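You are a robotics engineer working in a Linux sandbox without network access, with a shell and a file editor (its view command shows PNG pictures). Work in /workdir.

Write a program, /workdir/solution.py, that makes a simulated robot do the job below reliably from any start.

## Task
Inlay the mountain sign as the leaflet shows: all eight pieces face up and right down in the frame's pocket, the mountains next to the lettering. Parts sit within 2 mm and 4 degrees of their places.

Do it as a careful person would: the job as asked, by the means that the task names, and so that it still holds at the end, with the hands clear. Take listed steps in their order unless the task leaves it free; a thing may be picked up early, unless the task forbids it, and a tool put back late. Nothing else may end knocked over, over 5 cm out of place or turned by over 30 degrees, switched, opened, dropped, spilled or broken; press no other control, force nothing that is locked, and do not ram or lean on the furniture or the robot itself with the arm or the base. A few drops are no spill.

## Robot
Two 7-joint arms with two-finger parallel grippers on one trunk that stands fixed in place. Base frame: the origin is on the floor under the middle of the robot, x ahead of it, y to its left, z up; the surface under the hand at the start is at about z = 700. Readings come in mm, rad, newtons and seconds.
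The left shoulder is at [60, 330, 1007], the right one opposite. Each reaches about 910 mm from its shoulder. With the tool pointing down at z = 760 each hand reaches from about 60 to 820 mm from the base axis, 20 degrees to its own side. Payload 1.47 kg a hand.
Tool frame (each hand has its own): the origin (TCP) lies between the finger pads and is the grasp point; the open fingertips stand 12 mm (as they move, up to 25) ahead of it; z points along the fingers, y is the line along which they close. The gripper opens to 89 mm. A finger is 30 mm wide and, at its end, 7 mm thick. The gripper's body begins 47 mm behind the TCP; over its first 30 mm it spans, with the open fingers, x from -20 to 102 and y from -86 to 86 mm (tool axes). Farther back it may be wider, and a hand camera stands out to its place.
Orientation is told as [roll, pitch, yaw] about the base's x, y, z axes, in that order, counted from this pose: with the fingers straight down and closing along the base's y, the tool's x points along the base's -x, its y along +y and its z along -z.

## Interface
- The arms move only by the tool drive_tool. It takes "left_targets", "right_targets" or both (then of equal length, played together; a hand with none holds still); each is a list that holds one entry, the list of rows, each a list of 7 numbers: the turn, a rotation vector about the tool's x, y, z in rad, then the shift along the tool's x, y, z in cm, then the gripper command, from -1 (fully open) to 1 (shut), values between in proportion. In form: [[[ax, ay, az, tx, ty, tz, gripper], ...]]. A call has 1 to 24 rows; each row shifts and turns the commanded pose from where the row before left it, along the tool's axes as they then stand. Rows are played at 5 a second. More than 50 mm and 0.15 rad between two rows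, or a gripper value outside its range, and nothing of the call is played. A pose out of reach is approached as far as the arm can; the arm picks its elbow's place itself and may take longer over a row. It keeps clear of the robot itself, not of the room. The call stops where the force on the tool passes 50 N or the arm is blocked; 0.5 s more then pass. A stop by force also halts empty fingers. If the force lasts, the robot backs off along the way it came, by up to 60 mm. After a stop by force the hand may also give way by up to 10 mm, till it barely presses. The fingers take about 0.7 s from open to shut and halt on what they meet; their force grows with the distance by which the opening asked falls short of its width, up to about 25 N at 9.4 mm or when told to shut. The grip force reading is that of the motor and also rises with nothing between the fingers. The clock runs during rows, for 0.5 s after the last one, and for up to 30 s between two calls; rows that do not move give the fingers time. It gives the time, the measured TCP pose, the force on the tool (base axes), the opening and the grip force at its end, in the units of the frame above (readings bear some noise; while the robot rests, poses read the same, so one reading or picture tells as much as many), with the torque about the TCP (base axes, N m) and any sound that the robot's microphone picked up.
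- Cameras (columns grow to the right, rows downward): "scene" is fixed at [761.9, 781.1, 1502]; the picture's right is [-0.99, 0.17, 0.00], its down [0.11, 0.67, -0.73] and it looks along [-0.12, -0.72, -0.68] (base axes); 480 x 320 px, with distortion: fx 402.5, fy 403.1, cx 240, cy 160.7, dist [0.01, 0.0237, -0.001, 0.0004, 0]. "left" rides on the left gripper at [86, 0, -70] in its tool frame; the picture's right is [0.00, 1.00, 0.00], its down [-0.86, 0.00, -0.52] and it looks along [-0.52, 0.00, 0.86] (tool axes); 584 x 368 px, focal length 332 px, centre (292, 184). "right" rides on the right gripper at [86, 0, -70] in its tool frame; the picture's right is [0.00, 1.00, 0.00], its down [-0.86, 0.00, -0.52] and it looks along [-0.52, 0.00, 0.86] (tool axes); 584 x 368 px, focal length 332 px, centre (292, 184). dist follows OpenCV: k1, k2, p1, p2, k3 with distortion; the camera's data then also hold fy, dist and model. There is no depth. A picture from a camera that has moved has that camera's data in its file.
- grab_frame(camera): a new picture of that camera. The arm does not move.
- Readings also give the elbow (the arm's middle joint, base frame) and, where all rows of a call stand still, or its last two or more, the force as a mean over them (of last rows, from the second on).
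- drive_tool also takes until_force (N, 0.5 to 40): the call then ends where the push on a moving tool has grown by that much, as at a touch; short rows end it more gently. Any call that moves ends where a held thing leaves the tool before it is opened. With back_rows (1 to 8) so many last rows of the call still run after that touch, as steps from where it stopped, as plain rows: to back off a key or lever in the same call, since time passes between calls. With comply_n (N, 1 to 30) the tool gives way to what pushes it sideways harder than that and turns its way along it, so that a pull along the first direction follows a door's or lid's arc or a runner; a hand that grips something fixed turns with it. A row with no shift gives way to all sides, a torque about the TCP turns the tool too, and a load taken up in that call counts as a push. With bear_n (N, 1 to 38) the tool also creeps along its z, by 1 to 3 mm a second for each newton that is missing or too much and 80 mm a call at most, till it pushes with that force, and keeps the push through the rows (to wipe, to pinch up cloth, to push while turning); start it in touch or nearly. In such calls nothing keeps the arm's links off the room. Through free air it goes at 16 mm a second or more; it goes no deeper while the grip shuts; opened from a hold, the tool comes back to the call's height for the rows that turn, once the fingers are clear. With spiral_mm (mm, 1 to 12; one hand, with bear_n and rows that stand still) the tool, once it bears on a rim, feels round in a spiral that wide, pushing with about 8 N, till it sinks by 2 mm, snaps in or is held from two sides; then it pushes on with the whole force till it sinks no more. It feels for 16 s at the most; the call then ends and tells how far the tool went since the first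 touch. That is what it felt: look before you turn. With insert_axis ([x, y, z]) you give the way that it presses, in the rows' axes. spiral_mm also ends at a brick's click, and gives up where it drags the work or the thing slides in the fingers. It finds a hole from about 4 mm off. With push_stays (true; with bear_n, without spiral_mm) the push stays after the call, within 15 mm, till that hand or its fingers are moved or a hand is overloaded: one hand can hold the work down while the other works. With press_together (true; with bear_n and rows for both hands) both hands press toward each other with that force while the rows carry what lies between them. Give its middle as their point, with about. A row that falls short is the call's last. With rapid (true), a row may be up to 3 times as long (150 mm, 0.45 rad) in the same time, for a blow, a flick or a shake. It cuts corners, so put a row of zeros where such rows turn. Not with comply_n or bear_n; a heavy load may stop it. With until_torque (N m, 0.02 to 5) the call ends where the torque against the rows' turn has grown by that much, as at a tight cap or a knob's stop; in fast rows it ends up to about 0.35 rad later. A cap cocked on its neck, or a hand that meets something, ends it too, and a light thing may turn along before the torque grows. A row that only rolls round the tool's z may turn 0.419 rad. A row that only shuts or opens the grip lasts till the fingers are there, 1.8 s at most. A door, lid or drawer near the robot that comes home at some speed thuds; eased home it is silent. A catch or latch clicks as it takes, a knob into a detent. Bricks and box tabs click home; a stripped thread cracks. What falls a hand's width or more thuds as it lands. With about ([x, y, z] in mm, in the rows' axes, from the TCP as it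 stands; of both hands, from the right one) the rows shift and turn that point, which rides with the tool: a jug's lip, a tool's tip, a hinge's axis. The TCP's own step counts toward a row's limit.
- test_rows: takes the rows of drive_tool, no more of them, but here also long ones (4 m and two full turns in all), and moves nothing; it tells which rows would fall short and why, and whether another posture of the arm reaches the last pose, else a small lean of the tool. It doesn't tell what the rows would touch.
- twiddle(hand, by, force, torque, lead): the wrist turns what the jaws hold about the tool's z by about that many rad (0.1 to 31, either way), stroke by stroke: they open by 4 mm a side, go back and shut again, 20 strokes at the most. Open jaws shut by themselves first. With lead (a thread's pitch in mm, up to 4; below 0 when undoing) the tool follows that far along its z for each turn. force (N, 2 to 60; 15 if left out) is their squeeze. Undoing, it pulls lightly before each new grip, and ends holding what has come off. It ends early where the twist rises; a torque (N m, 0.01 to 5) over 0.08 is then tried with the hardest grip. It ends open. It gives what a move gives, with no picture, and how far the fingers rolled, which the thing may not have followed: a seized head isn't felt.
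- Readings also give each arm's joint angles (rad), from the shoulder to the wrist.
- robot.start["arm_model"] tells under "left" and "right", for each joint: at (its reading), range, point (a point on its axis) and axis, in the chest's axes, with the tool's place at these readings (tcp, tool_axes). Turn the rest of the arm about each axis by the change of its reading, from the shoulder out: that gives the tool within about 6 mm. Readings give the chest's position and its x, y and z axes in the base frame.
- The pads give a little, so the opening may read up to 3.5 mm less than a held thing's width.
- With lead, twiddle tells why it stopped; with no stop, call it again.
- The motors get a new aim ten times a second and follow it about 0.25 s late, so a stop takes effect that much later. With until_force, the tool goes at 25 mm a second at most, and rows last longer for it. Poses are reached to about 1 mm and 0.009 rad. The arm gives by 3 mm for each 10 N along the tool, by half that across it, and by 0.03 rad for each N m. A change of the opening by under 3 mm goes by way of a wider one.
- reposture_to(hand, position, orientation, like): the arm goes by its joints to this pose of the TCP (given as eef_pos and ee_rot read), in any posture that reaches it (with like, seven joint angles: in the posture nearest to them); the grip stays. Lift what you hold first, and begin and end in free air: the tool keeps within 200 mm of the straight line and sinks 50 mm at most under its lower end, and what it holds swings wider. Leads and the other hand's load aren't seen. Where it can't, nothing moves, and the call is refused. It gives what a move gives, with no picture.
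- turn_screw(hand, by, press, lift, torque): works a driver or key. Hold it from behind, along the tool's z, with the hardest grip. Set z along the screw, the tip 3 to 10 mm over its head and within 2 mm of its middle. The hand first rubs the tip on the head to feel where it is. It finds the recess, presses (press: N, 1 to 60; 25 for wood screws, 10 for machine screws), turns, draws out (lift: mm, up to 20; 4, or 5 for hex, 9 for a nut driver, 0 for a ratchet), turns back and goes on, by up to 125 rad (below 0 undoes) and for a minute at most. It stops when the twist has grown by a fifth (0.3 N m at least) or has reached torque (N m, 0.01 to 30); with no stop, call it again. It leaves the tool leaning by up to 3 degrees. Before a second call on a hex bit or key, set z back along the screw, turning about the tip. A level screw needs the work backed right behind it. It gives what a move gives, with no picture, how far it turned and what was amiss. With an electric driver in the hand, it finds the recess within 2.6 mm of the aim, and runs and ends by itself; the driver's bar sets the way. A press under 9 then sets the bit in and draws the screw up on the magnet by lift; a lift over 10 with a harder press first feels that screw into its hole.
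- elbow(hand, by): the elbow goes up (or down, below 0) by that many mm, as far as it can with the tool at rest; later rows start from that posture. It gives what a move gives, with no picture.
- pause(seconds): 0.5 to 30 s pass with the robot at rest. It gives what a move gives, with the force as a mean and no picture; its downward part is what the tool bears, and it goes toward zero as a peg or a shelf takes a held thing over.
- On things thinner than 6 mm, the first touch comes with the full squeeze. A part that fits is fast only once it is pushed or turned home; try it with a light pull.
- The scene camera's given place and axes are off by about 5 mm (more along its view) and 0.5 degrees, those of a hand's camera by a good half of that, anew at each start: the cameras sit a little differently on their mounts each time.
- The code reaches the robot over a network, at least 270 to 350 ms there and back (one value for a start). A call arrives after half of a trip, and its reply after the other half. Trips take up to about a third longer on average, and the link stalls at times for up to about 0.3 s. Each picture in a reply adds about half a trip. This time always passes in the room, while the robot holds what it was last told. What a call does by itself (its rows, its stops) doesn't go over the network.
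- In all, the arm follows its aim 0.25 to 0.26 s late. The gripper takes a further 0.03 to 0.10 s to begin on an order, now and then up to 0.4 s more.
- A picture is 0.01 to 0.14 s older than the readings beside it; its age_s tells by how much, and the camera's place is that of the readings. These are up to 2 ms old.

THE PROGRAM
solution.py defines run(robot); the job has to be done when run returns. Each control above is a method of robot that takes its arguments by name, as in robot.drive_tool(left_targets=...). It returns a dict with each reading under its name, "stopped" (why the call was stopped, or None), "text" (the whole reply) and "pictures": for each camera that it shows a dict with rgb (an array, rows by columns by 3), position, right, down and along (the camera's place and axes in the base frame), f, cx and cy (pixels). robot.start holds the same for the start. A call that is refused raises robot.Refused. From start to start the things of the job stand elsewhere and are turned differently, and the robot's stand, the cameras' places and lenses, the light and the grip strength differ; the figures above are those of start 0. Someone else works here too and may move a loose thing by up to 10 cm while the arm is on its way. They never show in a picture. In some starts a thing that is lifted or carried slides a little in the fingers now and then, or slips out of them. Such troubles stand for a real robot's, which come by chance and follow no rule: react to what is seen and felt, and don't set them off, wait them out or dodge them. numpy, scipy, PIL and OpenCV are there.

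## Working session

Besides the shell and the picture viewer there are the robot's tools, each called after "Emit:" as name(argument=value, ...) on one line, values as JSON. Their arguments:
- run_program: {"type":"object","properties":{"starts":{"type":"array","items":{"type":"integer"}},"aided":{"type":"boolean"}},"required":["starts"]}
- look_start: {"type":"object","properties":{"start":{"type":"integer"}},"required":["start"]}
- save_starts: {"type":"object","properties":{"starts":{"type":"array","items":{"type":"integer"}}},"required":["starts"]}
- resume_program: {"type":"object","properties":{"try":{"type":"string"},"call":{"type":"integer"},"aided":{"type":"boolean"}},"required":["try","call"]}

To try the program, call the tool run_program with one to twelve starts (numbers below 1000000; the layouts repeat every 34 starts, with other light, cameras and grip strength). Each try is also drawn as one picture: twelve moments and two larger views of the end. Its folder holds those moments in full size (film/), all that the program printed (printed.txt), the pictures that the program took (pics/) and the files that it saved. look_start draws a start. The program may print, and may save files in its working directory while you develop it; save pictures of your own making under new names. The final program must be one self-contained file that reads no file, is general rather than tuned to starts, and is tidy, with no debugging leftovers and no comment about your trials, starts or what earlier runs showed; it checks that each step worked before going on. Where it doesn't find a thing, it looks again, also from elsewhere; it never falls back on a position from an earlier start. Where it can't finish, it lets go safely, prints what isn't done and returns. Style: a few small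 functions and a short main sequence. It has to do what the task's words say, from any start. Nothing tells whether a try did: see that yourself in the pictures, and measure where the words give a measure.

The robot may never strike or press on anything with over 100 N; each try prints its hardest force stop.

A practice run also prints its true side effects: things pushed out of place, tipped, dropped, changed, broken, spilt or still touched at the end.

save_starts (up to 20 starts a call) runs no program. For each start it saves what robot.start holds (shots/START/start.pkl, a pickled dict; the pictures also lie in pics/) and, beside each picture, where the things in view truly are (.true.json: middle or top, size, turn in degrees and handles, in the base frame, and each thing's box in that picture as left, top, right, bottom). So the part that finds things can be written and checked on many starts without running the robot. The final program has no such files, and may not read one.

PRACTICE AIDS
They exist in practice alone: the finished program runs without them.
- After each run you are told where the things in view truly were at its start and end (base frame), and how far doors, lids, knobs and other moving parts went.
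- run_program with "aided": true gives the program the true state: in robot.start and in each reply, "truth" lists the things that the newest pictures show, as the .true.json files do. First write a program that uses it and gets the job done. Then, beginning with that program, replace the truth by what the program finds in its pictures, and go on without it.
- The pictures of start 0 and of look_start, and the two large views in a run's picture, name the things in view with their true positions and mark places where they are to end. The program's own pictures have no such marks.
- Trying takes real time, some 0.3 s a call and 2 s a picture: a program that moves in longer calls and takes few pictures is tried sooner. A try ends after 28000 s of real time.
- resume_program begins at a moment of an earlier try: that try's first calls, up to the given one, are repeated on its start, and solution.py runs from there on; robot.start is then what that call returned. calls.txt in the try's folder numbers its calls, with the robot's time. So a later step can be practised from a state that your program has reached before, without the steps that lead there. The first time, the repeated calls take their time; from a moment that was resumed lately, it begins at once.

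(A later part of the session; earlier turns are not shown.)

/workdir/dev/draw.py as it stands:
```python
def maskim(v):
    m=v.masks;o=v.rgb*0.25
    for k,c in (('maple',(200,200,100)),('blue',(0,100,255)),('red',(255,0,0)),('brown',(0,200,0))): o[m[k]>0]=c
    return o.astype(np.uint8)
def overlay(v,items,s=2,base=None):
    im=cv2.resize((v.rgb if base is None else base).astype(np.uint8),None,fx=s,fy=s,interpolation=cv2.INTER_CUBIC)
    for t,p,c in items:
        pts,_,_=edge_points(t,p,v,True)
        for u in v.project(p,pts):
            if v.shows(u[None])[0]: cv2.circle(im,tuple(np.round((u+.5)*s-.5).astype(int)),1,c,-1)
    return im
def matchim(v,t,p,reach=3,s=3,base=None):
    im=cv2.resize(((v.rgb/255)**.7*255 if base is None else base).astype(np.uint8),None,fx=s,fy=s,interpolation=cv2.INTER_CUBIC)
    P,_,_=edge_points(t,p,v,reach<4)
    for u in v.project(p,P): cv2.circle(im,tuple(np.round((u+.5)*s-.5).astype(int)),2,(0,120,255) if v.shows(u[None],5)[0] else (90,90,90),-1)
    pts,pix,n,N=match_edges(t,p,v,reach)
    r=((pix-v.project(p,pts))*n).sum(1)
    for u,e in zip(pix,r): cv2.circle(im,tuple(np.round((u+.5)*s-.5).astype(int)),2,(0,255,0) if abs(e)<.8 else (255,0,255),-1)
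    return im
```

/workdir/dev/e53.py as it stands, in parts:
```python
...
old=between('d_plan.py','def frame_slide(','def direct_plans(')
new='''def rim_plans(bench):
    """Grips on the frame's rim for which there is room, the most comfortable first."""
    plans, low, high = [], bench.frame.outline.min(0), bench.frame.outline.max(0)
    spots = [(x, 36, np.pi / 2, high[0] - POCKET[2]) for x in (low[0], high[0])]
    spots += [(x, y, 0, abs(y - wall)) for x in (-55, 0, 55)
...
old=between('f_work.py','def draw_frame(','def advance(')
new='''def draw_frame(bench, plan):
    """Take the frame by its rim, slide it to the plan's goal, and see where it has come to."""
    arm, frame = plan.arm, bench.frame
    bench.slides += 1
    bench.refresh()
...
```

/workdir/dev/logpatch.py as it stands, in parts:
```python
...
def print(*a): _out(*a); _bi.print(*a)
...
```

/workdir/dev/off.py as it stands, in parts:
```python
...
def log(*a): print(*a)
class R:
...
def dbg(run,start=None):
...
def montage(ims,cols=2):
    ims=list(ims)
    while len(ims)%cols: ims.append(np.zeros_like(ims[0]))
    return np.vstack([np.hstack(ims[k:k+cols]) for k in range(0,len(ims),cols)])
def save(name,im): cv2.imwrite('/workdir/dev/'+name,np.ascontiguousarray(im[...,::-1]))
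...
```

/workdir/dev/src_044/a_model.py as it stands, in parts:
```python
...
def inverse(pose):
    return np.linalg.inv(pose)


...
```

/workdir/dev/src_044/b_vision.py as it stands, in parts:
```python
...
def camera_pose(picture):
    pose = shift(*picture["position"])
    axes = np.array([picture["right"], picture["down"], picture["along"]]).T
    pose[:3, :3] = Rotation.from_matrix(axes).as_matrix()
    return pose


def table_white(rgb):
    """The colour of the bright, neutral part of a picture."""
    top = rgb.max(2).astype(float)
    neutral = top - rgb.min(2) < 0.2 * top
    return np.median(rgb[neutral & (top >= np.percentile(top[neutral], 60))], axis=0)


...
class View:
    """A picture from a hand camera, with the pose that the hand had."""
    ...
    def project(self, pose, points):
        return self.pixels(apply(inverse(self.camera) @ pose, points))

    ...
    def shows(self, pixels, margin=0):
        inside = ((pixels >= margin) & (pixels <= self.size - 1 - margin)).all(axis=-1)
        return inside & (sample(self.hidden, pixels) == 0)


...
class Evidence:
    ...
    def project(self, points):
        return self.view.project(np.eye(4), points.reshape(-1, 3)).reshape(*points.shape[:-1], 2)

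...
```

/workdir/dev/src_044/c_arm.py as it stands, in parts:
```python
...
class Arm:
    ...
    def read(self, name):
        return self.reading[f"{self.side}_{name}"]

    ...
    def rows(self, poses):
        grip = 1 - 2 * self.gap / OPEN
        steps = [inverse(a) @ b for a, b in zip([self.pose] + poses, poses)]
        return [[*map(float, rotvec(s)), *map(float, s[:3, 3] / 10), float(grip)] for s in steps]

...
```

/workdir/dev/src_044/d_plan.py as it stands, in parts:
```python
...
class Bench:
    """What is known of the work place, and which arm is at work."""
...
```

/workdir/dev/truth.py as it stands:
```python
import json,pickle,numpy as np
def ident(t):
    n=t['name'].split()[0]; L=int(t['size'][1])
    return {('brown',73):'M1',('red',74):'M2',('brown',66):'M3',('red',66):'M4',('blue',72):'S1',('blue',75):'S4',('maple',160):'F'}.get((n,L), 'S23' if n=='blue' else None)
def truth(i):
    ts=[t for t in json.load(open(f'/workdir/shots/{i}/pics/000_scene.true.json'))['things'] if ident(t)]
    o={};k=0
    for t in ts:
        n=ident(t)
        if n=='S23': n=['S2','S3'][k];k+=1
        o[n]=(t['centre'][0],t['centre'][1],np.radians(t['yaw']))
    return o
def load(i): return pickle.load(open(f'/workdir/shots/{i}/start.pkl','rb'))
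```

```bash
cd /workdir; cat src/d_plan.py; ls runs | tail -60; ls runs/045_start29 runs/045_start29/pics | head -30; ls runs/*/dbg.pkl | wc -l
```

```text
# ---------------------------------------------------------------- planning

PINCH, DEEP = 6.0, 12.0             # how far below a piece's face the fingertips grip
WIDTH = STRIP - 2 * KERF
LIFT = 33.0                         # pieces are carried low, just clear of the others
TALL = TABLE + 42                   # higher than any part of the sign
CRAMPED = 1.6                       # a crowding at which the hand has to feel its way


def over_table(pose, boxes):
    """The hand's clearance over the table, which the fingers may come much nearer."""
    up = pose[2, :3] * [1, 0, 1] - [0, abs(pose[2, 1]), 0]
    heights = np.minimum(boxes[:, 0] * up, boxes[:, 1] * up).sum(1) + pose[2, 3] - TABLE
    return min(10 * (heights[:2].min() - 1), heights[2:].min() - 5)


class Bench:
    """What is known of the work place, and which arm is at work."""

    def __init__(self, robot):
        self.arms = [Arm(robot, "left"), Arm(robot, "right")]
        self.frame = Frame()
        self.pieces = [Piece(strip, sky) for sky in (False, True) for strip in range(4)]
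        self.others = np.zeros((0, 3))      # points on everything else that stands up
        self.ground = []                    # places where things were seen to lie on the table
        self.failed = []                    # poses of the hand at which a grasp went wrong
        self.active = self.plan = None
        self.surveyed = False
        self.slides = 0                     # how often the frame has been drawn to another place
        self.refresh()

    @property
    def inlaid(self):
        return [piece for piece in self.pieces if piece.inlaid]

    @property
    def due(self):
        """The next piece in the leaflet's order, or None."""
        return next((piece for piece in self.pieces if not piece.inlaid), None)

    @property
    def level(self):
        """The table's height."""
        return TABLE if self.frame.pose is None else self.frame.pose[2, 3]

    @property
    def tall(self):
        """Points on things that may get between a camera and the work."""
        return self.others[self.others[:, 2] > TALL]

    def explain(self, things):
        """Drop the points that lie on these known things, and the strays that they leave behind."""
        own = cKDTree(np.concatenate([apply(thing.pose, thing.skin) for thing in things]))
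        rest = self.others[own.query(self.others)[0] > 15]
        self.others = rest[cKDTree(rest).query_ball_point(rest, 40, return_length=True) >= 12]
        self.refresh()

    def refresh(self, without=None):
        """Gather the points that the hand has to keep clear of, each with a margin."""
        for piece in self.inlaid:
            piece.pose = self.frame.pose @ piece.slot
        things = [t for t in [self.frame, *self.pieces] if t.pose is not None and t is not without]
        known = np.concatenate([np.zeros((0, 3))] + [apply(t.pose, t.skin) for t in things])
        self.points = np.r_[known, self.others]
        self.margins = np.r_[np.zeros(len(known)), np.clip((self.others[:, 2] - TABLE) / 30, 0, 3)]
        self.tree = cKDTree(self.points)
        self.relief = Relief(things, self.level)

    def clearance(self, arm, pose, gap, load=None, above=0.0):
        """Free distance round the hand, its forearm and its load (points in tool axes)."""
        boxes = hand_boxes(gap)
        _, _, wrist, forearm = arm.posture(pose)
        links = wrist - np.outer([0, 70, 140, 210], forearm)
        free = min(30.0, over_table(pose, boxes),
                   self.tree.query(links, distance_upper_bound=99)[0].min() - 68)
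        if load is not None:
            distance, index = self.tree.query(apply(pose, load))
            ease = np.where(self.points[index, 2] < TALL, 3, 1)
            free = min(free, (ease * (distance - 3)).min(), apply(pose, load)[:, 2].min() - TABLE)
        local = apply(inverse(pose), self.points)
        local[:, 1] = np.abs(local[:, 1])
        near = ((local > boxes[:, 0].min(0) - 30) & (local < boxes[:, 1].max(0) + 30)).all(axis=1)
        near &= self.points[:, 2] > above
        if near.any():
            free = min(free, (box_distance(boxes, local[near]) - self.margins[near]).min())
        return free

    def catches(self, pose, width):
        """Whether the fingers would meet anything else as they shut to this width."""
        x, y, z = apply(inverse(pose), self.points).T
        swept = (np.abs(x) < 16) & (np.abs(np.abs(y) - width / 2 - 3) < 6)
        return (swept & (z > -20) & (z < fingertip(width) - 2)).any()

    def crowding(self, arm, pose, gap):
        """A cost for having the hand near something tall."""
        return max(0, 20 - self.clearance(arm, pose, gap, above=TALL)) / 10


def raised(arm, pose, height):
    """The pose lifted to a height, and drawn toward the shoulder as far as the arm needs."""
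    pose = shift(z=max(0, height - pose[2, 3])) @ pose
    inward = unit((arm.shoulder - pose[:3, 3]) * [1, 1, 0])
    for _ in range(40):
        if arm.posture(pose)[0] < FULL_STRETCH:
            break
        pose = shift(*inward * 8) @ pose
    return pose


def detours(arm, start, end):
    """Lists of stops between two poses: straight, then ever higher and farther drawn back."""
    yield [start, end]
    low = max(start[2, 3], end[2, 3])
    for height in np.unique(np.minimum(low + np.r_[0, 10, 25:400:35], HIGH)):
        for back in ((0, 0), (70, 0), (0, 70), (140, 0), (0, 140), (140, 140)):
            stops = [pose @ shift(z=-by) for pose, by in zip((start, end), back)]
            if max(pose[2, 3] for pose in stops) <= height + 70:
                yield [start, *(raised(arm, pose, height) for pose in stops), end]


def route(bench, arm, start, roll, end, gap, load=None):
    """The lowest clear way between two poses as a list of poses, and whether even that is tight."""
    wanted = min([18] + [bench.clearance(arm, p, gap, load) for p in (start, end)]) - 2
    best, aligned = (-np.inf, None), arm.posture(start)[3] @ start[:3, 2]
    for stops in detours(arm, start, end):
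        path, angle, free = [], roll, wanted
        for a, b in zip(stops, stops[1:]):
            if np.abs(a - b).max() > 1e-3:
                leg, angle = arm.line(a, angle, b, step=40.0 if load is None else 30.0)
                path += leg
        for pose in path:
            if arm.posture(pose)[3] @ pose[:3, 2] > max(0.96, aligned):
                free = -np.inf              # the wrist would turn over
            if free > best[0]:
                free = min(free, bench.clearance(arm, pose, gap, load))
        if free == wanted:
            return path or [end], False
        best = max(best, (free, path), key=lambda way: way[0])
    return best[1], best[0] < min(wanted, 2) - 1


def sidesteps(arm, pose):
    """Three poses a little apart, for seeing in depth."""
    right, down = (pose @ arm.mount)[:3, :2].T
    outward = pose[:3, 3] - arm.shoulder
    return [shift(*65 * step) @ pose
            for step in (np.zeros(3), down * np.sign(down[2]), right * -np.sign(right @ outward))]


def stations(bench, view, count=7):
    """High poses of a hand from which the space round the frame is best seen, taken together."""
    arm, view, middle = view.arm, copy.copy(view), bench.frame.pose[:3, 3]
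    space = np.mgrid[-360:361:60, -360:361:60, 0:281:140].reshape(3, -1).T
    space = space[np.hypot(*space[:, :2].T) < 385] + middle
    poses, merits = [], []
    for x, y, azimuth, lean in itertools.product(
            range(-400, 1, 100), range(-300, 301, 100), around(12), (-0.3, 0.1, 0.45, 0.75)):
        steps = sidesteps(arm, shift(middle[0] + x, middle[1] + y, HIGH) @ tool(azimuth, lean))
        if not all(arm.reaches(pose, EASY_STRETCH - 30) for pose in steps):
            continue
        sight = space - (steps[0] @ arm.mount)[:3, 3]
        distance = np.linalg.norm(sight, axis=1)
        merit = np.minimum(1, 450 / distance) * (distance > 220)
        merit *= np.where(space[:, 2] > middle[2], 1, -1.5 * sight[:, 2] / distance)
        for view.hand in steps:
            merit *= view.shows(view.project(np.eye(4), space), 12)
        poses.append(steps[0])
        merits.append(merit)
    chosen = []
    for _ in range(count):
        covered = np.max([np.zeros(len(space))] + [merits[k] for k in chosen], axis=0)
        chosen.append(np.maximum(merits, covered).sum(1).argmax())
    return sorted((poses[k] for k in chosen), key=lambda p: arm.posture(p)[1] * -np.sign(arm.roll))


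def viewpoints(bench, arm, target, distance, roll=None, lean=0.0, lowest=TABLE + 60):
    """Hand poses with the camera aimed at a point, those near this roll and lean first."""
    roll, found = arm.roll if roll is None else roll, []
    for azimuth, extra in itertools.product(around(24), (0, -0.2, 0.2, -0.4, 0.4)):
        pose = tool(azimuth, lean + extra)
        pose = shift(*target - apply(pose @ arm.mount, np.array([0, 0, distance]))) @ pose
        if arm.reaches(pose, EASY_STRETCH - 15) and pose[2, 3] > lowest:
            found.append((abs(arm.posture(pose)[1] - roll) + 5 * abs(extra), pose))
    return (pose for _, pose in sorted(found, key=lambda f: f[0])
            if bench.clearance(arm, pose, OPEN) > 25)


def touching(bench, arm, point):
    """The handiest clear pose of the hand with the shut fingertips on a point."""
    found = []
    for azimuth, lean in itertools.product(around(48), np.arange(-6, 7) * 0.15):
        pose = tool(heading(bench.frame.pose) + azimuth, lean)
        tip = np.array([12 * np.sign(lean), 0, fingertip(SHUT)])
        pose = shift(*point - apply(pose, tip) + [0, 0, 3 * np.sin(abs(lean))]) @ pose
        if arm.works_at(pose):
            effort = abs(arm.posture(pose)[1] - arm.roll) + 4 * abs(lean) + 9 * (abs(lean) > 0.4)
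            found.append((effort, pose))
    for _, pose in sorted(found, key=lambda f: f[0]):
        if all(bench.clearance(arm, shift(z=z) @ pose, SHUT, above=point[2] + 3) > 2
               for z in (0, 20)):
            return pose
    raise Trouble("no room for the fingertips")


def pad_points(width, azimuth, lean, depth):
    """Tool pose that puts the pads' lowest corner so deep under z = 0, and the pad under z = 0."""
    pad = np.mgrid[-15:15.1:1.0, 0:1, -30:0.1:0.5].reshape(3, -1).T + [0, 0, fingertip(width)]
    pose = tool(azimuth, lean)
    pad = apply(pose, pad)
    rise = -depth - pad[:, 2].min()
    return shift(z=rise) @ pose, pad[pad[:, 2] + rise < 0]


def pinch(piece, azimuth, lean):
    """Tool pose in a piece's axes for a grip on the top of its two parallel sides.

    The fingers then fit over the neighbours: they stay short of the piece's underside by more
    than the pocket is shallower than it, and beside a sky piece they stay behind the peaks.
    """
    pose, pad = pad_points(WIDTH, azimuth, lean, PINCH)
    ys = np.sort(piece.outline[:, 1])
    if piece.sky:
        along = ys[1] + 4 - pad_points(WIDTH, azimuth, lean, DEEP)[1][:, 1].min()
    else:
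        along = min(0, ys[2] - 14) - pad[:, 1].mean()
    across = (piece.outline[:, 0].min() + piece.outline[:, 0].max()) / 2
    return shift(across, along, piece.height) @ pose


def jaws(piece):
    """Lines along which a piece can be squeezed: direction, middle, its depth, width and strain."""
    half = piece.height / 2
    yield np.array([0, 0, 1.0]), np.array([0, 0, half]), DEEP + 7, piece.height, 0.0
    square = [np.arctan2(*(b - a)[::-1]) % np.pi for a, b, _ in sides(piece.outline)]
    for azimuth in np.unique(np.round(np.r_[square, np.arange(24) * np.pi / 24], 5)):
        along, across = apply(turn(z=-azimuth), at_height(piece.outline, 0)).T[:2]
        width = np.ptp(across)
        one, other = along[across < across.min() + 0.01], along[across > across.max() - 0.01]
        low, high = max(one.min(), other.min()), min(one.max(), other.max())
        if low - high < 0.25 * width and width < OPEN - 9:
            strain = 0.4 * (4 - len(one) - len(other)) + 4 * max(0, low - high) / width
            spots = [((low + high) / 2, 0)]
            if high - low > 16:             # parallel sides: also at the ends, and by the top
                spots = itertools.product((np.clip(0, low + 8, high - 8), low + 2, high - 2),
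                                          (0, DEEP - PINCH))
            for spot, higher in spots:
                middle = apply(turn(z=azimuth), np.array([spot, across.min() + width / 2, half]))
                yield (turn(z=azimuth)[:3, 1], middle, half + higher, width,
                       strain + abs(spot) / 25 + higher / 4)


def holds(piece, up):
    """Deep grips from above on a piece: the tool's pose in its axes, width and strain."""
    for line, middle, depth, width, strain in jaws(piece):
        steep = line @ up
        if abs(steep) < 0.7:
            top, axes = unit(up - steep * line), np.eye(4)
            axes[:3] = np.c_[np.cross(line, top), line, top, middle + depth * top]
            for flip, lean in itertools.product((0, np.pi), np.radians(np.arange(-60, 46, 5))):
                pose, pad = pad_points(width, flip, lean, DEEP + 4 * abs(lean))
                yield (axes @ shift(*-pad[:, :2].mean(0)) @ pose, width,
                       strain + 2 * abs(lean) + 2 * abs(steep))


def attitudes(piece, pose):
    """How a piece that lies so may be let go on z = 0, in groups that are no worse than that.

    The first group is flat, or leaning so as to fall face up; then on a side; then face down.
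    """
    leaning = tipped(piece, 0.7) if slant(pose) > 0.3 else []
    groups = [[np.eye(4), *leaning], tipped(piece, np.pi / 2), tipped(piece, np.pi)[:1]]
    return [[shift(z=-apply(t, piece.corners)[:, 2].min()) @ t for t in group]
            for group in groups[:1 + round(slant(pose) / (np.pi / 2))]]


class Plan:
    """One pick and place: the tool's pose in the piece's axes, and where the piece is to go."""

    def __init__(self, arm, grasp, width, cost, limit, goal=None):
        self.arm, self.grasp, self.width, self.cost, self.limit = arm, grasp, width, cost, limit
        self.goal = goal                    # a pose on the table, or None for its slot
        self.gap = self.origin = None       # the fingers' opening, and where the piece was taken


def hover(pose):
    """Where the hand waits before a grasp: back along the fingers, with the piece in view."""
    return pose @ shift(z=-60)


def lifted(pose):
    """Where the hand carries a piece that it takes up or lays down at this pose."""
    return pose @ shift(z=LIFT / pose[2, 2])


def overhead(arm, pose):
    """Where the hand comes down from to reach this pose over the frame."""
    return raised(arm, pose, pose[2, 3] + LIFT)


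def room_to_grasp(bench, plan, place):
    """The best opening of the fingers for a piece at a place, and the clearance with it."""
    pose, best = place @ plan.grasp, (-np.inf, None)
    if not (plan.arm.reaches(pose, plan.limit) and plan.arm.reaches(hover(pose), plan.limit)):
        return best
    tried = any(alike(pose, other, 8, 0.12) for other in bench.failed)
    if tried or bench.catches(pose, plan.width):
        return best
    for spare in (9.0, 6.0, 3.5):
        gap = min(OPEN, plan.width + 2 * spare)
        free = (gap - plan.width) / 2 - 1
        for back in (0, 30, 60):
            if free > max(best[0], 0):
                free = min(free, bench.clearance(plan.arm, pose @ shift(z=-back), gap))
        best = max(best, (free, gap))
        if not -7 < free < 5:
            break
    return best


def slot_pinches(bench, piece, frame):
    """Plans that reach a piece's slot with the frame at this pose, each after its crowding."""
    for lean, arm, azimuth in itertools.product(sorted(np.radians(np.arange(-20, 21, 4)), key=abs),
                                                bench.arms, (np.pi / 2, -np.pi / 2)):
        grasp = pinch(piece, azimuth, lean)
        pose = frame @ piece.slot @ grasp
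        if arm.works_at(pose):
            crowding = bench.crowding(arm, pose, WIDTH + 10)
            cost = (12 * lean ** 2 + 2 * abs(lean) + max(0, arm.posture(pose)[0] - 600) / 50
                    + crowding + 0.4 * (arm is not bench.active) + 0.3 * (not arm.calibrated))
            yield crowding, Plan(arm, grasp, WIDTH, cost, WORK_STRETCH)


def slot_plans(bench, piece):
    """Pinches with which an arm can put a piece into its slot, the most comfortable first."""
    found = list(slot_pinches(bench, piece, bench.frame.pose))
    if not found:
        raise Trouble(f"the slot of the {piece.name} is out of reach")
    bearable = max(CRAMPED, min(crowding for crowding, _ in found) + 0.25)
    return sorted((plan for crowding, plan in found if crowding < bearable), key=lambda p: p.cost)


def rim_plans(bench):
    """Grips on the frame's rim for which there is room, the most comfortable first."""
    plans, low, high = [], bench.frame.outline.min(0), bench.frame.outline.max(0)
    spots = [(x, 36, np.pi / 2, high[0] - POCKET[2]) for x in (low[0], high[0])]
    spots += [(x, y, 0, abs(y - wall)) for x in (-55, 0, 55)
              for y, wall in ((low[1], POCKET[1]), (high[1], POCKET[3]))]
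    for (x, y, azimuth, width), flip, lean, arm in itertools.product(
            spots, (0, np.pi), np.radians(np.arange(-30, 31, 10)), bench.arms):
        pose, pad = pad_points(width, azimuth + flip, lean, PINCH - 1)
        middle = np.clip((x, y), low + width / 2, high - width / 2) - pad[:, :2].mean(0)
        plan = Plan(arm, shift(*middle, RIM) @ pose, width, 3 * abs(lean), WORK_STRETCH)
        free, plan.gap = room_to_grasp(bench, plan, bench.frame.pose)
        if free >= 2:
            plan.cost += (0.4 * (arm is not bench.active) + max(0, 6 - free) / 4
                          + bench.crowding(arm, bench.frame.pose @ plan.grasp, plan.gap))
            plans.append(plan)
    return sorted(plans, key=lambda p: p.cost)


def frame_plan(bench):
    """If an open slot is out of reach or cramped, the least slide of the frame that helps."""
    def serves(step):
        frame = shift(*step) @ bench.frame.pose
        return all(any(crowding < CRAMPED for crowding, _ in slot_pinches(bench, piece, frame))
                   for piece in loose)

    def cost(step):
        in_the_way = body.query(things - step, distance_upper_bound=6)[0] < 6
        return np.linalg.norm(step) + in_the_way.sum()

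    loose = [piece for piece in bench.pieces if not piece.inlaid]
    bench.refresh(without=bench.frame)
    if serves(np.zeros(3)):
        return None
    plans, body = rim_plans(bench), cKDTree(apply(bench.frame.pose, bench.frame.skin))
    things = np.concatenate([bench.others, *(apply(piece.pose, piece.skin)
                                             for piece in loose if piece.pose is not None)])
    steps = [turn(z=angle)[:3, 0] * far for angle in around(16) for far in range(20, 121, 10)]
    for step in sorted(steps, key=cost) if plans else []:
        if serves(step - 10 * unit(step)) and serves(step):
            for plan in plans:
                plan.goal = shift(*step) @ bench.frame.pose
                leave = plan.goal @ plan.grasp
                if plan.arm.works_at(leave) and bench.crowding(plan.arm, leave, plan.gap) < CRAMPED:
                    return plan
    return None


def direct_plans(bench, piece):
    """Ways to take a piece from where it lies straight into its slot."""
    plans, possible = [], slot_plans(bench, piece) if slant(piece.pose) < 0.05 else []
    for plan in possible:
        if plan.cost > possible[0].cost + 1.5:
            break
        free, plan.gap = room_to_grasp(bench, plan, piece.pose)
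        if free >= 2:
            rolls = [plan.arm.posture(place @ plan.grasp)[1]
                     for place in (piece.pose, bench.frame.pose @ piece.slot)]
            extra = (max(0, 5 - free) / 5 + 0.1 * abs(rolls[0] - rolls[1])
                     + bench.crowding(plan.arm, piece.pose @ plan.grasp, plan.gap))
            plans.append((plan.cost + extra, plan))
    return [plan for _, plan in sorted(plans, key=lambda p: p[0])]


def astray(bench, spot):
    """How far a spot lies outside the part of the table on which the things were found."""
    hull = cv2.convexHull(np.array(bench.ground, np.float32))
    return max(0, -cv2.pointPolygonTest(hull, tuple(map(float, spot)), True))


def free_spots(bench):
    """Points of that part of the table, the roomiest first."""
    (x0, y0), (x1, y1) = np.min(bench.ground, axis=0), np.max(bench.ground, axis=0)
    spots = np.array([spot for spot in np.mgrid[x0:x1:12, y0:y1:12].reshape(2, -1).T
                      if astray(bench, spot) < 5])
    room = cKDTree(bench.points[:, :2]).query(spots)[0]
    chosen = []
    for spot in spots[np.argsort(-room)][:(room > 30).sum()]:
        if all(np.linalg.norm(spot - other) > 30 for other in chosen):
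            chosen.append(spot)
    return chosen[:12]


def table_plans(bench, piece, pose, group):
    """Holds on a piece that lies so, with an attitude to let go in as the goal, cheapest first."""
    plans = []
    for (grasp, width, strain), attitude in itertools.product(holds(piece, pose[2, :3]), group):
        take, leave, boxes = pose @ grasp, shift(z=TABLE) @ attitude @ grasp, hand_boxes(width + 7)
        if leave[2, 2] < -0.48 and over_table(take, boxes) > 0 and over_table(leave, boxes) >= 4:
            cost = strain + 3 * (0 < slant(attitude) < 1) + 3 * max(0, leave[2, 2] + 0.7)
            plans += [Plan(arm, grasp, width, cost, FULL_STRETCH, attitude) for arm in bench.arms]
    return sorted(plans, key=lambda p: p.cost)


def resting_place(bench, piece, plan, attitude):
    """Where a piece held by this plan can be let go in this attitude, and be taken up again."""
    if slant(attitude) < 1:
        rest, onward = np.eye(4), slot_plans(bench, piece)[:8]
    else:
        better = attitudes(piece, attitude)[-2]
        rest, onward = attitude, table_plans(bench, piece, shift(z=TABLE) @ attitude, better)[:16]
    ground, best = cKDTree(bench.points[:, :2]), (np.inf, None)
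    for spot, extra in itertools.product(free_spots(bench), sorted(np.pi - around(12), key=abs)):
        base = shift(*spot, bench.level) @ turn(z=heading(bench.frame.pose) + extra)
        margin = ground.query(apply(base @ rest, piece.shell)[:, :2])[0].min()
        way = apart(piece.pose @ plan.grasp, base @ attitude @ plan.grasp)
        cost = max(0, 25 - margin) / 15
        cost += np.dot(way, (0.004, 0.5)) if slant(attitude) else 0.3 * abs(extra)
        if margin < 8 or cost >= best[0] or room_to_grasp(bench, plan, base @ attitude)[0] < 4:
            continue
        then = next((p for p in onward if room_to_grasp(bench, p, base @ rest)[0] >= 4), None)
        cost += then.cost - onward[0].cost if then else 5
        best = min(best, (cost, base @ attitude), key=lambda b: b[0])
    return best[1]


def fetch_plans(bench, piece):
    """Ways to bring a piece from an awkward place to a better one on the table."""
    for group in attitudes(piece, piece.pose):
        plans = []
        for plan in table_plans(bench, piece, piece.pose, group):
            arm, take = plan.arm, piece.pose @ plan.grasp
            free, plan.gap = room_to_grasp(bench, plan, piece.pose)
            if free > 0:
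                plan.cost += (max(0, 6 - free) / 2 + 0.3 * (arm is not bench.active)
                              + bench.crowding(arm, take, plan.gap) / 2
                              + max(0, arm.posture(take)[0] - 615) / 30)
                plans.append(plan)
        for plan in sorted(plans, key=lambda p: p.cost)[:15]:
            plan.goal = resting_place(bench, piece, plan, plan.goal)
            if plan.goal is not None:
                yield plan


def way_out(bench, piece):
    """A short slide that frees a piece: up what it leans on, or to where it has the most room."""
    if 0.08 < slant(piece.pose) < 0.8:
        return -16 * unit(piece.pose[:2, 2])
    body = apply(piece.pose, piece.shell)
    walls = cKDTree(bench.points[bench.points[:, 2] > body[:, 2].min() + 3, :2])
    middle, best = body.mean(0)[:2], (-np.inf, np.zeros(2))
    for angle in around(16):
        before = -np.inf
        for step in np.outer(np.arange(0, 41, 5), [np.cos(angle), np.sin(angle)]):
            distance = walls.query(body[:, :2] + step, distance_upper_bound=30)[0].clip(0, 30)
            room = distance.mean() + distance.min() - astray(bench, middle + step)
            if room < before - 0.5 or astray(bench, middle + step) > max(10, astray(bench, middle)):
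                break
            best, before = max(best, (room, step), key=lambda b: b[0]), max(before, room)
    return best[1]


037_start79
037_start80
037_start81
037_start82
037_start83
037_start84
037_start85
037_start86
037_start87
038_start102
038_start103
038_start104
038_start105
038_start106
038_start110
038_start112
038_start78
038_start88
038_start89
038_start90
038_start91
039_start107
039_start108
039_start109
039_start111
039_start113
039_start114
039_start115
039_start116
039_start117
039_start118
039_start119
039_start91
040_start119
041_start119
042_start119
043_start119
044_start120
044_start121
044_start122
044_start123
044_start124
044_start125
044_start136
044_start137
044_start138
044_start139
044_start140
044_start141
045_start24
045_start25
045_start26
045_start27
045_start28
045_start29
045_start30
045_start31
045_start32
045_start33
046_start29
runs/045_start29:
calls.txt
film
film.png
pics
printed.txt
solution.py

runs/045_start29/pics:
000_left.json
000_left.png
000_right.json
000_right.png
000_scene.json
000_scene.png
001_left.json
001_left.png
002_right.json
002_right.png
008_right.json
008_right.png
012_right.json
012_right.png
015_right.json
015_right.png
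019_right.json
019_right.png
022_right.json
022_right.png
026_right.json
139
```

```bash
cd /workdir; cat > dev/t47.py <<'E'
exec(open('/workdir/dev/off.py').read())
b,V,d=dbg('046_start29')
sel=[V[0],V[1]]+[v for v in V if v.n<75][3::3][:4]
ims=[]
for v in sel:
    rgb=v.rgb
    top=rgb.max(2); neutral=top-rgb.min(2)<0.2*top
    im=rgb.copy(); m=neutral&(top>=np.percentile(top[neutral],60)); im2=im.copy(); im2[m]=im2[m]*.5+[120,0,0]
    print(v.n,v.arm.side,table_white(rgb),neutral.mean())
    ims+= [im.astype(np.uint8),im2.clip(0,255).astype(np.uint8)]
save('x.png',cv2.resize(montage(ims,4),None,fx=.65,fy=.65))
E
python3 dev/t47.py
```

```text
1 left [136. 136. 138.] 0.9302737864800477
2 right [123. 125. 130.] 0.37471150982727813
10 right [169. 176. 166.] 0.34100934335914235
19 right [ 95. 103. 106.] 0.4915965604526504
28 right [132. 145. 148.] 0.31108081447290054
37 right [134. 148. 156.] 0.43707657087552115
```

View /workdir/dev/x.png

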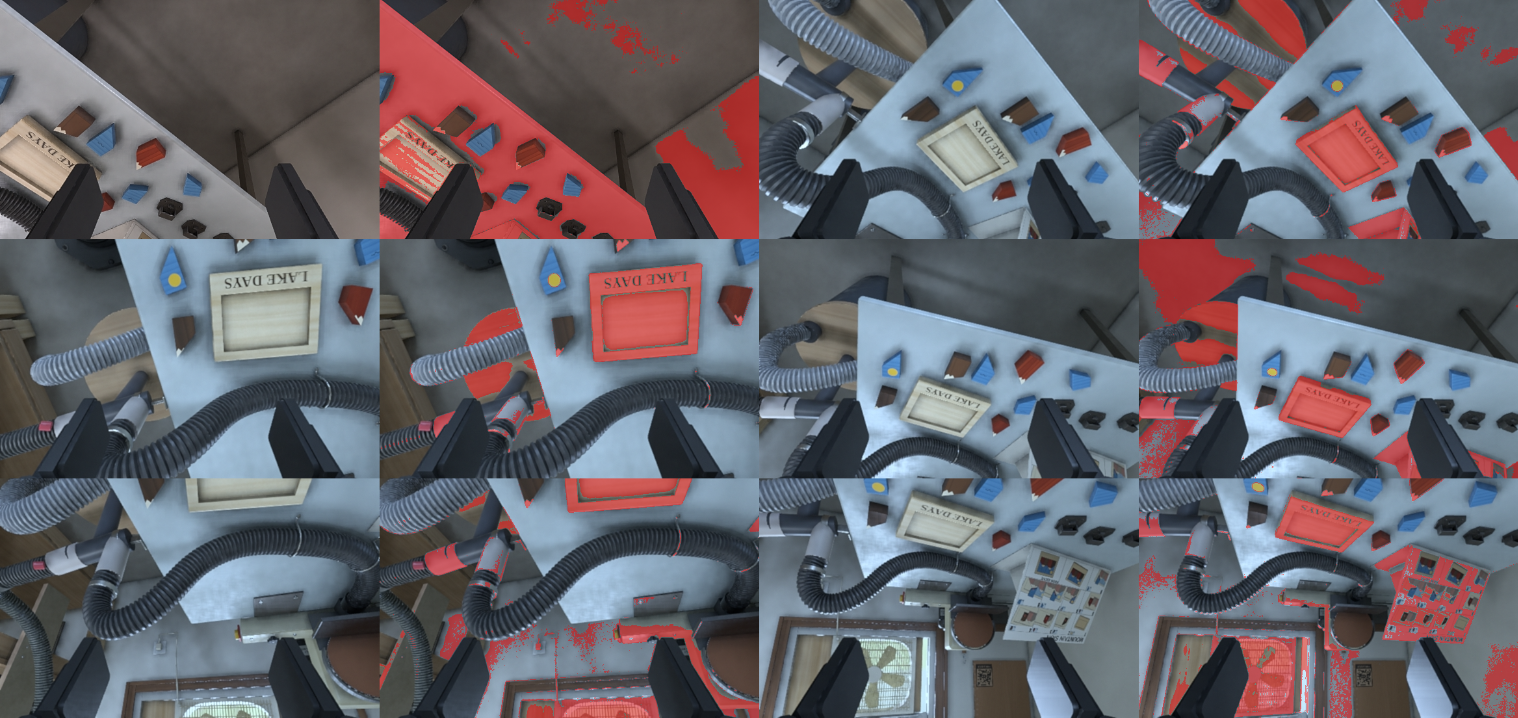

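```bash
cd /workdir; cat dev/truth.py; ls shots | head -50; cat > dev/t48.py <<'E'
exec(open('/workdir/dev/off.py').read())
import os
def mode_white(colours):
    colours = colours.reshape(-1,3).astype(float)+1
    tints = np.log(colours[:, ::2] / colours[:, 1:2])
    counts, *edges = np.histogram2d(*tints.T, bins=50, range=[(-.5,.5)]*2, weights=colours.min(1)**3)
    peak = np.unravel_index(cv2.GaussianBlur(counts,(0,0),1.0).argmax(), counts.shape)
    own = colours[np.abs(tints - (np.array(peak)*.02-.49)).max(1) < 0.05]
    return np.median(own[own[:,1]>=np.percentile(own[:,1],40)],axis=0)
grid=np.mgrid[-240:241:6,-240:241:6,0:1].reshape(3,-1).T
grid=grid[((np.abs(grid[:,:2])>(125,107)).any(1))&(np.hypot(*grid[:,:2].T)<240)]
def ring(views,F):
    out=[]
    for v in views:
        px=v.project(F,grid); px=px[v.shows(px)].astype(int)
        out.append(v.rgb[px[:,1],px[:,0]])
    return np.concatenate(out)
def tint(w): return np.log(w[::2]/w[1])
runs=sorted(glob.glob('/workdir/runs/*/dbg.pkl'))
seen=set(); rows=[]
for r in runs[::-1]:
    name=r.split('/')[-2]; i=int(name.split('start')[-1])
    if i in seen: continue
    d=pickle.load(open(r,'rb'))
    if d['poses'][0] is None or len(d['views'])<25 or d['views'][0]['n']>3: continue
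    seen.add(i)
    d['views']=[v for k,v in enumerate(d['views']) if k<30 or (v['side']!=d['views'][10]['side'] and sum(u['side']==v['side'] for u in d['views'][:k])<4)]
    b=Bench(R(0)); V=[]
    for v in d['views']:
        a=b.arms[v['side']=='right']; a.given_mount=v['given']; a.mount=v['given']; a.white=v['white']
        a.reading=dict(a.reading); a.reading[a.side+'_finger_gap']=v.get('gap',0)
        a.reading[a.side+'_eef_pos']=v.get('pos',(camera_pose(v['pic'])@inverse(v['given']))[:3,3])
        V.append(View(a,dict(v['pic'],rgb=cv2.imdecode(v['jpg'],1)))); V[-1].n=v['n']; V[-1].w=v['white']
    F=d['poses'][0]
    for a in b.arms:
        own=[v for v in V if v.arm is a]
        if len(own)<3: continue
        g=mode_white(ring(own[1:],F)); old=own[-1].w; st=mode_white(own[0].rgb[::3,::3]); so=table_white(own[0].rgb)
        rows.append((name,a.side,len(own),g,old,st,so))
        print(name,a.side,len(own),'geo',g,tint(g),'| used',tint(old)-tint(g),round(old[1]/g[1],2),'| start mode',tint(st)-tint(g),round(st[1]/g[1],2),'| start old',tint(so)-tint(g),round(so[1]/g[1],2),flush=True)
pickle.dump(rows,open('/workdir/dev/white.pkl','wb'))
E
timeout 550 python3 dev/t48.py > dev/t48.txt 2>&1; wc -l dev/t48.txt; cut -c1-200 dev/t48.txt | head -70
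```

```text
import json,pickle,numpy as np
def ident(t):
    n=t['name'].split()[0]; L=int(t['size'][1])
    return {('brown',73):'M1',('red',74):'M2',('brown',66):'M3',('red',66):'M4',('blue',72):'S1',('blue',75):'S4',('maple',160):'F'}.get((n,L), 'S23' if n=='blue' else None)
def truth(i):
    ts=[t for t in json.load(open(f'/workdir/shots/{i}/pics/000_scene.true.json'))['things'] if ident(t)]
    o={};k=0
    for t in ts:
        n=ident(t)
        if n=='S23': n=['S2','S3'][k];k+=1
        o[n]=(t['centre'][0],t['centre'][1],np.radians(t['yaw']))
    return o
def load(i): return pickle.load(open(f'/workdir/shots/{i}/start.pkl','rb'))
0
1
10
11
12
13
14
15
16
17
18
19
2
20
21
22
23
3
4
5
6
7
8
9
190 dev/t48.txt
046_start29 left 4 geo [143. 143. 147.] [0.   0.03] | used [ 0.   -0.02] 0.83 | start mode [ 0. -0.] 1.06 | start old [ 0.   -0.01] 0.95
046_start29 right 26 geo [136. 162. 183.] [-0.17  0.12] | used [ 0.09 -0.09] 0.81 | start mode [ 0.   -0.01] 1.01 | start old [ 0.16 -0.08] 0.77
044_start141 left 4 geo [150.  158.  164.5] [-0.05  0.04] | used [ 0.01 -0.03] 0.89 | start mode [ 0.01 -0.  ] 0.98 | start old [ 0.02 -0.03] 0.89
044_start141 right 29 geo [145. 146. 146.] [-0.01  0.  ] | used [ 0.03 -0.02] 0.97 | start mode [0. 0.] 1.01 | start old [ 0.01 -0.01] 1.01
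044_start140 left 4 geo [193. 191. 193.] [0.01 0.01] | used [ 0.   -0.01] 0.91 | start mode [-0.   -0.01] 1.04 | start old [ 0.01 -0.01] 0.97
044_start140 right 29 geo [188. 189. 190.] [-0.01  0.01] | used [ 0.02 -0.02] 0.98 | start mode [-0.  0.] 0.97 | start old [-0.  0.] 0.98
044_start139 left 4 geo [179. 185. 187.] [-0.03  0.01] | used [ 0.   -0.03] 0.92 | start mode [-0.   -0.01] 0.97 | start old [ 0.   -0.03] 0.94
044_start139 right 29 geo [140. 149. 153.] [-0.06  0.03] | used [ 0.02 -0.04] 0.99 | start mode [-0.01 -0.  ] 1.11 | start old [ 0.02 -0.01] 1.11
044_start138 left 4 geo [200. 191. 181.] [ 0.05 -0.05] | used [-0.02  0.02] 0.81 | start mode [-0.02  0.02] 0.74 | start old [-0.02  0.02] 0.76
044_start138 right 27 geo [184. 186. 183.] [-0.01 -0.02] | used [ 0.   -0.01] 0.92 | start mode [-0.01  0.  ] 1.06 | start old [ 0.   -0.03] 1.18
044_start137 left 4 geo [171. 175. 178.] [-0.02  0.02] | used [-0. -0.] 0.91 | start mode [-0.01 -0.  ] 1.03 | start old [-0.01 -0.01] 0.99
044_start137 right 29 geo [156. 159. 164.] [-0.02  0.03] | used [ 0.03 -0.01] 0.99 | start mode [ 0.01 -0.  ] 0.92 | start old [ 0.01 -0.  ] 0.94
044_start136 left 4 geo [149. 153. 152.] [-0.03 -0.01] | used [-0.01 -0.01] 0.91 | start mode [-0.   -0.01] 0.88 | start old [ 0. -0.] 0.8
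044_start136 right 29 geo [154. 165. 167.] [-0.07  0.01] | used [ 0.03 -0.02] 0.99 | start mode [ 0.   -0.01] 1.05 | start old [ 0.01 -0.03] 1.08
044_start125 left 4 geo [169. 169. 167.] [ 0.   -0.01] | used [0.01 0.  ] 1.05 | start mode [0. 0.] 1.05 | start old [ 0.   -0.01] 1.0
044_start125 right 29 geo [168. 169. 170.] [-0.01  0.01] | used [ 0.01 -0.02] 1.04 | start mode [ 0.   -0.01] 1.02 | start old [ 0.   -0.01] 1.02
044_start124 left 4 geo [173. 158. 150.] [ 0.09 -0.05] | used [0.01 0.01] 1.11 | start mode [0. 0.] 1.16 | start old [0. 0.] 1.21
044_start124 right 29 geo [141.  145.5 146. ] [-0.03  0.  ] | used [ 0.02 -0.02] 1.0 | start mode [-0. -0.] 0.99 | start old [ 0. -0.] 1.0
044_start123 left 29 geo [185. 179. 178.] [ 0.03 -0.01] | used [ 0.01 -0.01] 1.0 | start mode [-0.01 -0.01] 0.99 | start old [-0.   -0.01] 1.01
044_start123 right 4 geo [147. 145. 148.] [0.01 0.02] | used [ 0.01 -0.01] 1.06 | start mode [ 0. -0.] 1.14 | start old [-0.   -0.01] 1.14
044_start122 left 4 geo [169. 173. 176.] [-0.02  0.02] | used [0. 0.] 0.85 | start mode [0.01 0.01] 1.0 | start old [0.   0.01] 0.92
044_start122 right 29 geo [153. 156. 160.] [-0.02  0.03] | used [ 0.01 -0.02] 1.05 | start mode [ 0.   -0.01] 1.01 | start old [-0.01 -0.01] 1.04
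044_start121 left 4 geo [153. 166. 167.] [-0.08  0.01] | used [ 0.01 -0.03] 0.95 | start mode [ 0.   -0.01] 0.93 | start old [ 0.01 -0.03] 0.91
044_start121 right 29 geo [157. 167. 169.] [-0.06  0.01] | used [ 0.02 -0.02] 0.99 | start mode [ 0.   -0.01] 1.02 | start old [ 0.   -0.02] 1.03
044_start120 left 4 geo [156. 162. 163.] [-0.04  0.01] | used [-0.   -0.01] 0.98 | start mode [-0.01 -0.  ] 1.12 | start old [-0.   -0.01] 1.06
044_start120 right 29 geo [137. 139. 140.] [-0.01  0.01] | used [ 0.02 -0.01] 0.97 | start mode [ 0.01 -0.01] 0.98 | start old [ 0.01 -0.  ] 1.01
043_start119 left 4 geo [184. 188. 193.] [-0.02  0.03] | used [ 0.07 -0.07] 0.71 | start mode [-0. -0.] 1.03 | start old [ 0.07 -0.08] 0.66
043_start119 right 29 geo [140. 138. 137.] [ 0.01 -0.01] | used [ 0.02 -0.01] 0.96 | start mode [0.01 0.01] 0.93 | start old [ 0.02 -0.  ] 0.91
039_start91 left 4 geo [176. 170. 169.] [ 0.03 -0.01] | used [ 0.01 -0.01] 0.92 | start mode [ 0.01 -0.01] 0.97 | start old [ 0.01 -0.01] 0.92
039_start91 right 29 geo [136. 135. 135.] [0.01 0.  ] | used [ 0.02 -0.01] 1.04 | start mode [-0.  0.] 1.14 | start old [ 0.01 -0.01] 1.16
039_start118 left 4 geo [182. 184. 187.] [-0.01  0.02] | used [-0. -0.] 0.89 | start mode [-0.  0.] 0.98 | start old [-0. -0.] 0.96
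039_start118 right 27 geo [162. 165. 167.] [-0.02  0.01] | used [ 0.01 -0.01] 1.02 | start mode [ 0.   -0.01] 1.02 | start old [ 0.01 -0.01] 1.02
039_start117 left 4 geo [179. 183. 180.] [-0.02 -0.02] | used [ 0.   -0.01] 0.95 | start mode [-0.   -0.01] 0.9 | start old [ 0.   -0.01] 0.83
039_start117 right 29 geo [181. 184. 177.] [-0.02 -0.04] | used [ 0.03 -0.02] 0.98 | start mode [ 0.01 -0.  ] 1.05 | start old [ 0.01 -0.  ] 1.07
039_start116 left 4 geo [184. 190. 189.] [-0.03 -0.01] | used [-0.01  0.01] 0.88 | start mode [-0.01  0.01] 0.9 | start old [-0.01  0.01] 0.89
039_start116 right 29 geo [193. 194. 189.] [-0.01 -0.03] | used [ 0.01 -0.01] 0.91 | start mode [ 0.   -0.01] 1.0 | start old [ 0.   -0.01] 1.07
039_start115 left 4 geo [206. 216. 215.] [-0.05 -0.  ] | used [ 0.   -0.01] 0.95 | start mode [-0.  0.] 1.0 | start old [-0.   -0.01] 0.97
039_start115 right 29 geo [156. 158. 161.] [-0.01  0.02] | used [ 0.01 -0.02] 0.93 | start mode [-0.   -0.01] 0.92 | start old [-0.01 -0.01] 0.96
039_start114 left 4 geo [229. 224. 217.] [ 0.02 -0.03] | used [ 0.01 -0.01] 0.92 | start mode [0. 0.] 0.97 | start old [ 0.01 -0.01] 0.93
039_start114 right 29 geo [200. 194. 189.] [ 0.03 -0.03] | used [ 0.01 -0.01] 1.05 | start mode [ 0.01 -0.01] 1.06 | start old [ 0.01 -0.01] 1.06
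039_start113 left 4 geo [175. 180. 185.] [-0.03  0.03] | used [ 0.01 -0.02] 0.96 | start mode [0.01 0.  ] 0.98 | start old [ 0.01 -0.02] 0.96
039_start113 right 29 geo [116. 126. 134.] [-0.08  0.06] | used [ 0.03 -0.04] 1.04 | start mode [ 0. -0.] 1.04 | start old [ 0.02 -0.03] 1.06
039_start111 left 4 geo [177. 182. 184.] [-0.03  0.01] | used [ 0. -0.] 0.92 | start mode [-0.    0.01] 0.92 | start old [ 0. -0.] 0.87
039_start111 right 29 geo [154. 162. 164.] [-0.05  0.01] | used [ 0.01 -0.02] 1.02 | start mode [-0.   -0.01] 1.03 | start old [ 0.   -0.01] 1.06
039_start109 left 4 geo [183. 178. 167.] [ 0.03 -0.06] | used [-0.  0.] 1.04 | start mode [-0.01  0.  ] 1.01 | start old [-0.01 -0.  ] 0.99
039_start109 right 29 geo [174. 174. 162.] [ 0.   -0.07] | used [ 0.01 -0.01] 0.96 | start mode [ 0.01 -0.  ] 1.06 | start old [ 0.01 -0.  ] 1.1
039_start108 left 4 geo [191. 197. 209.] [-0.03  0.06] | used [ 0.01 -0.04] 0.93 | start mode [-0.   -0.01] 0.99 | start old [ 0.02 -0.04] 0.97
039_start108 right 29 geo [143. 147. 154.] [-0.03  0.05] | used [ 0.02 -0.03] 1.02 | start mode [ 0. -0.] 1.03 | start old [ 0.01 -0.01] 1.05
039_start107 left 4 geo [159. 154. 154.] [0.03 0.  ] | used [0. 0.] 1.06 | start mode [ 0.   -0.01] 0.99 | start old [0.01 0.  ] 0.99
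039_start107 right 29 geo [174. 169. 170.] [0.03 0.01] | used [ 0.01 -0.02] 1.0 | start mode [-0.   -0.01] 0.92 | start old [-0.   -0.01] 0.93
038_start90 left 4 geo [154. 155. 153.] [-0.01 -0.01] | used [-0.   -0.01] 0.92 | start mode [-0.    0.01] 0.93 | start old [ 0.01 -0.  ] 0.83
038_start90 right 27 geo [166. 171. 165.] [-0.03 -0.04] | used [ 0.   -0.02] 1.02 | start mode [-0.01 -0.01] 0.99 | start old [-0.01 -0.01] 1.0
038_start89 left 29 geo [163. 173. 185.] [-0.06  0.07] | used [ 0.03 -0.04] 1.05 | start mode [ 0.02 -0.02] 1.01 | start old [ 0.05 -0.04] 1.02
038_start89 right 4 geo [141. 147. 155.] [-0.04  0.05] | used [ 0.02 -0.08] 1.16 | start mode [-0. -0.] 1.15 | start old [ 0.02 -0.08] 1.22
038_start88 left 4 geo [193. 188. 181.] [ 0.03 -0.04] | used [-0.  0.] 1.03 | start mode [-0.  0.] 0.97 | start old [0. 0.] 0.94
038_start88 right 29 geo [174. 171. 161.] [ 0.02 -0.06] | used [ 0.01 -0.01] 1.07 | start mode [ 0.   -0.01] 0.98 | start old [ 0.   -0.01] 0.98
038_start78 left 29 geo [162. 159. 161.] [0.02 0.01] | used [ 0.02 -0.02] 0.99 | start mode [-0.01 -0.01] 0.92 | start old [-0.01 -0.01] 0.9
038_start112 left 29 geo [185. 195. 204.] [-0.05  0.05] | used [ 0.03 -0.04] 1.02 | start mode [ 0.05 -0.05] 0.72 | start old [ 0.05 -0.03] 0.82
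038_start110 left 29 geo [193. 194. 195.] [-0.01  0.01] | used [ 0.02 -0.03] 1.0 | start mode [-0.01 -0.01] 1.01 | start old [-0.   -0.01] 0.98
038_start106 left 4 geo [153. 155. 155.] [-0.01  0.  ] | used [0.01 0.  ] 0.88 | start mode [-0.    0.01] 0.98 | start old [0.01 0.  ] 0.92
038_start106 right 29 geo [135. 133. 131.] [ 0.01 -0.02] | used [ 0.01 -0.02] 0.98 | start mode [-0.01 -0.01] 1.0 | start old [-0.01 -0.01] 0.99
038_start105 left 4 geo [190. 203. 208.] [-0.07  0.02] | used [ 0.02 -0.03] 0.95 | start mode [ 0.   -0.01] 1.01 | start old [ 0.02 -0.02] 0.96
038_start105 right 29 geo [197. 201. 202.] [-0.02  0.  ] | used [ 0.02 -0.02] 0.98 | start mode [ 0. -0.] 0.92 | start old [ 0. -0.] 0.95
038_start104 left 4 geo [202. 203. 195.] [-0.   -0.04] | used [-0.01  0.  ] 0.97 | start mode [-0.01  0.  ] 0.93 | start old [-0.01  0.01] 0.88
038_start104 right 29 geo [181. 182. 173.] [-0.01 -0.05] | used [ 0.02 -0.01] 0.97 | start mode [ 0. -0.] 1.03 | start old [0.01 0.  ] 1.03
038_start103 left 4 geo [188. 202. 213.] [-0.07  0.05] | used [ 0.01 -0.02] 0.95 | start mode [ 0.   -0.01] 0.94 | start old [ 0.01 -0.03] 0.91
038_start103 right 29 geo [170. 174. 178.] [-0.02  0.02] | used [ 0.02 -0.03] 0.98 | start mode [ 0.   -0.01] 1.01 | start old [ 0.   -0.01] 1.0
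038_start102 left 4 geo [165. 159. 157.] [ 0.04 -0.01] | used [ 0. -0.] 0.94 | start mode [ 0. -0.] 0.91 | start old [-0. -0.] 0.84
038_start102 right 29 geo [152. 147. 145.] [ 0.03 -0.01] | used [ 0.01 -0.01] 0.99 | start mode [-0.01 -0.  ] 0.95 | start old [ 0.   -0.01] 0.97
037_start87 left 4 geo [181. 184. 179.] [-0.02 -0.03] | used [ 0. -0.] 0.91 | start mode [ 0.01 -0.  ] 0.99 | start old [ 0.01 -0.  ] 0.96
```

```bash
cd /workdir; cat > dev/t49.py <<'E'
import pickle,numpy as np
np.set_printoptions(precision=3,suppress=True,linewidth=200)
rows=pickle.load(open('/workdir/dev/white.pkl','rb'))
t=lambda w: np.log(w[::2]/w[1])
G=np.array([t(r[3]) for r in rows]); print('geo tints range',G.min(0),G.max(0),G.std(0),len(rows))
for k,n in ((4,'used'),(5,'start mode'),(6,'start old')):
    D=np.array([[*(t(r[k])-t(r[3])),np.log(r[k][1]/r[3][1])] for r in rows])
    print(n,'mean',D.mean(0),'sd',D.std(0),'n>0.04',(np.abs(D[:,:2]).max(1)>0.04).sum())
    for r,d in zip(rows,D):
        if np.abs(d[:2]).max()>(0.035 if k==5 else 0.055): print('   ',r[0],r[1],r[2],d,t(r[3]))
E
python3 dev/t49.py
```

```text
geo tints range [-0.175 -0.095] [0.091 0.122] [0.036 0.032] 190
used mean [ 0.011 -0.015 -0.032] sd [0.013 0.015 0.069] n>0.04 8
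    046_start29 right 26 [ 0.088 -0.092 -0.205] [-0.175  0.122]
    043_start119 left 4 [ 0.066 -0.072 -0.346] [-0.022  0.026]
    038_start89 right 4 [ 0.024 -0.077  0.145] [-0.042  0.053]
start mode mean [-0.    -0.002 -0.006] sd [0.007 0.007 0.069] n>0.04 2
    038_start112 left 29 [ 0.053 -0.045 -0.324] [-0.053  0.045]
    021_start10 left 29 [ 0.035 -0.043 -0.107] [0.008 0.008]
start old mean [ 0.006 -0.01  -0.021] sd [0.015 0.015 0.089] n>0.04 8
    046_start29 right 26 [ 0.159 -0.083 -0.259] [-0.175  0.122]
    043_start119 left 4 [ 0.069 -0.076 -0.416] [-0.022  0.026]
    038_start89 right 4 [ 0.019 -0.075  0.203] [-0.042  0.053]
    021_start19 right 29 [ 0.02  -0.058  0.054] [-0.083  0.025]
    018_start13 right 29 [ 0.035 -0.056  0.083] [-0.084  0.045]
```

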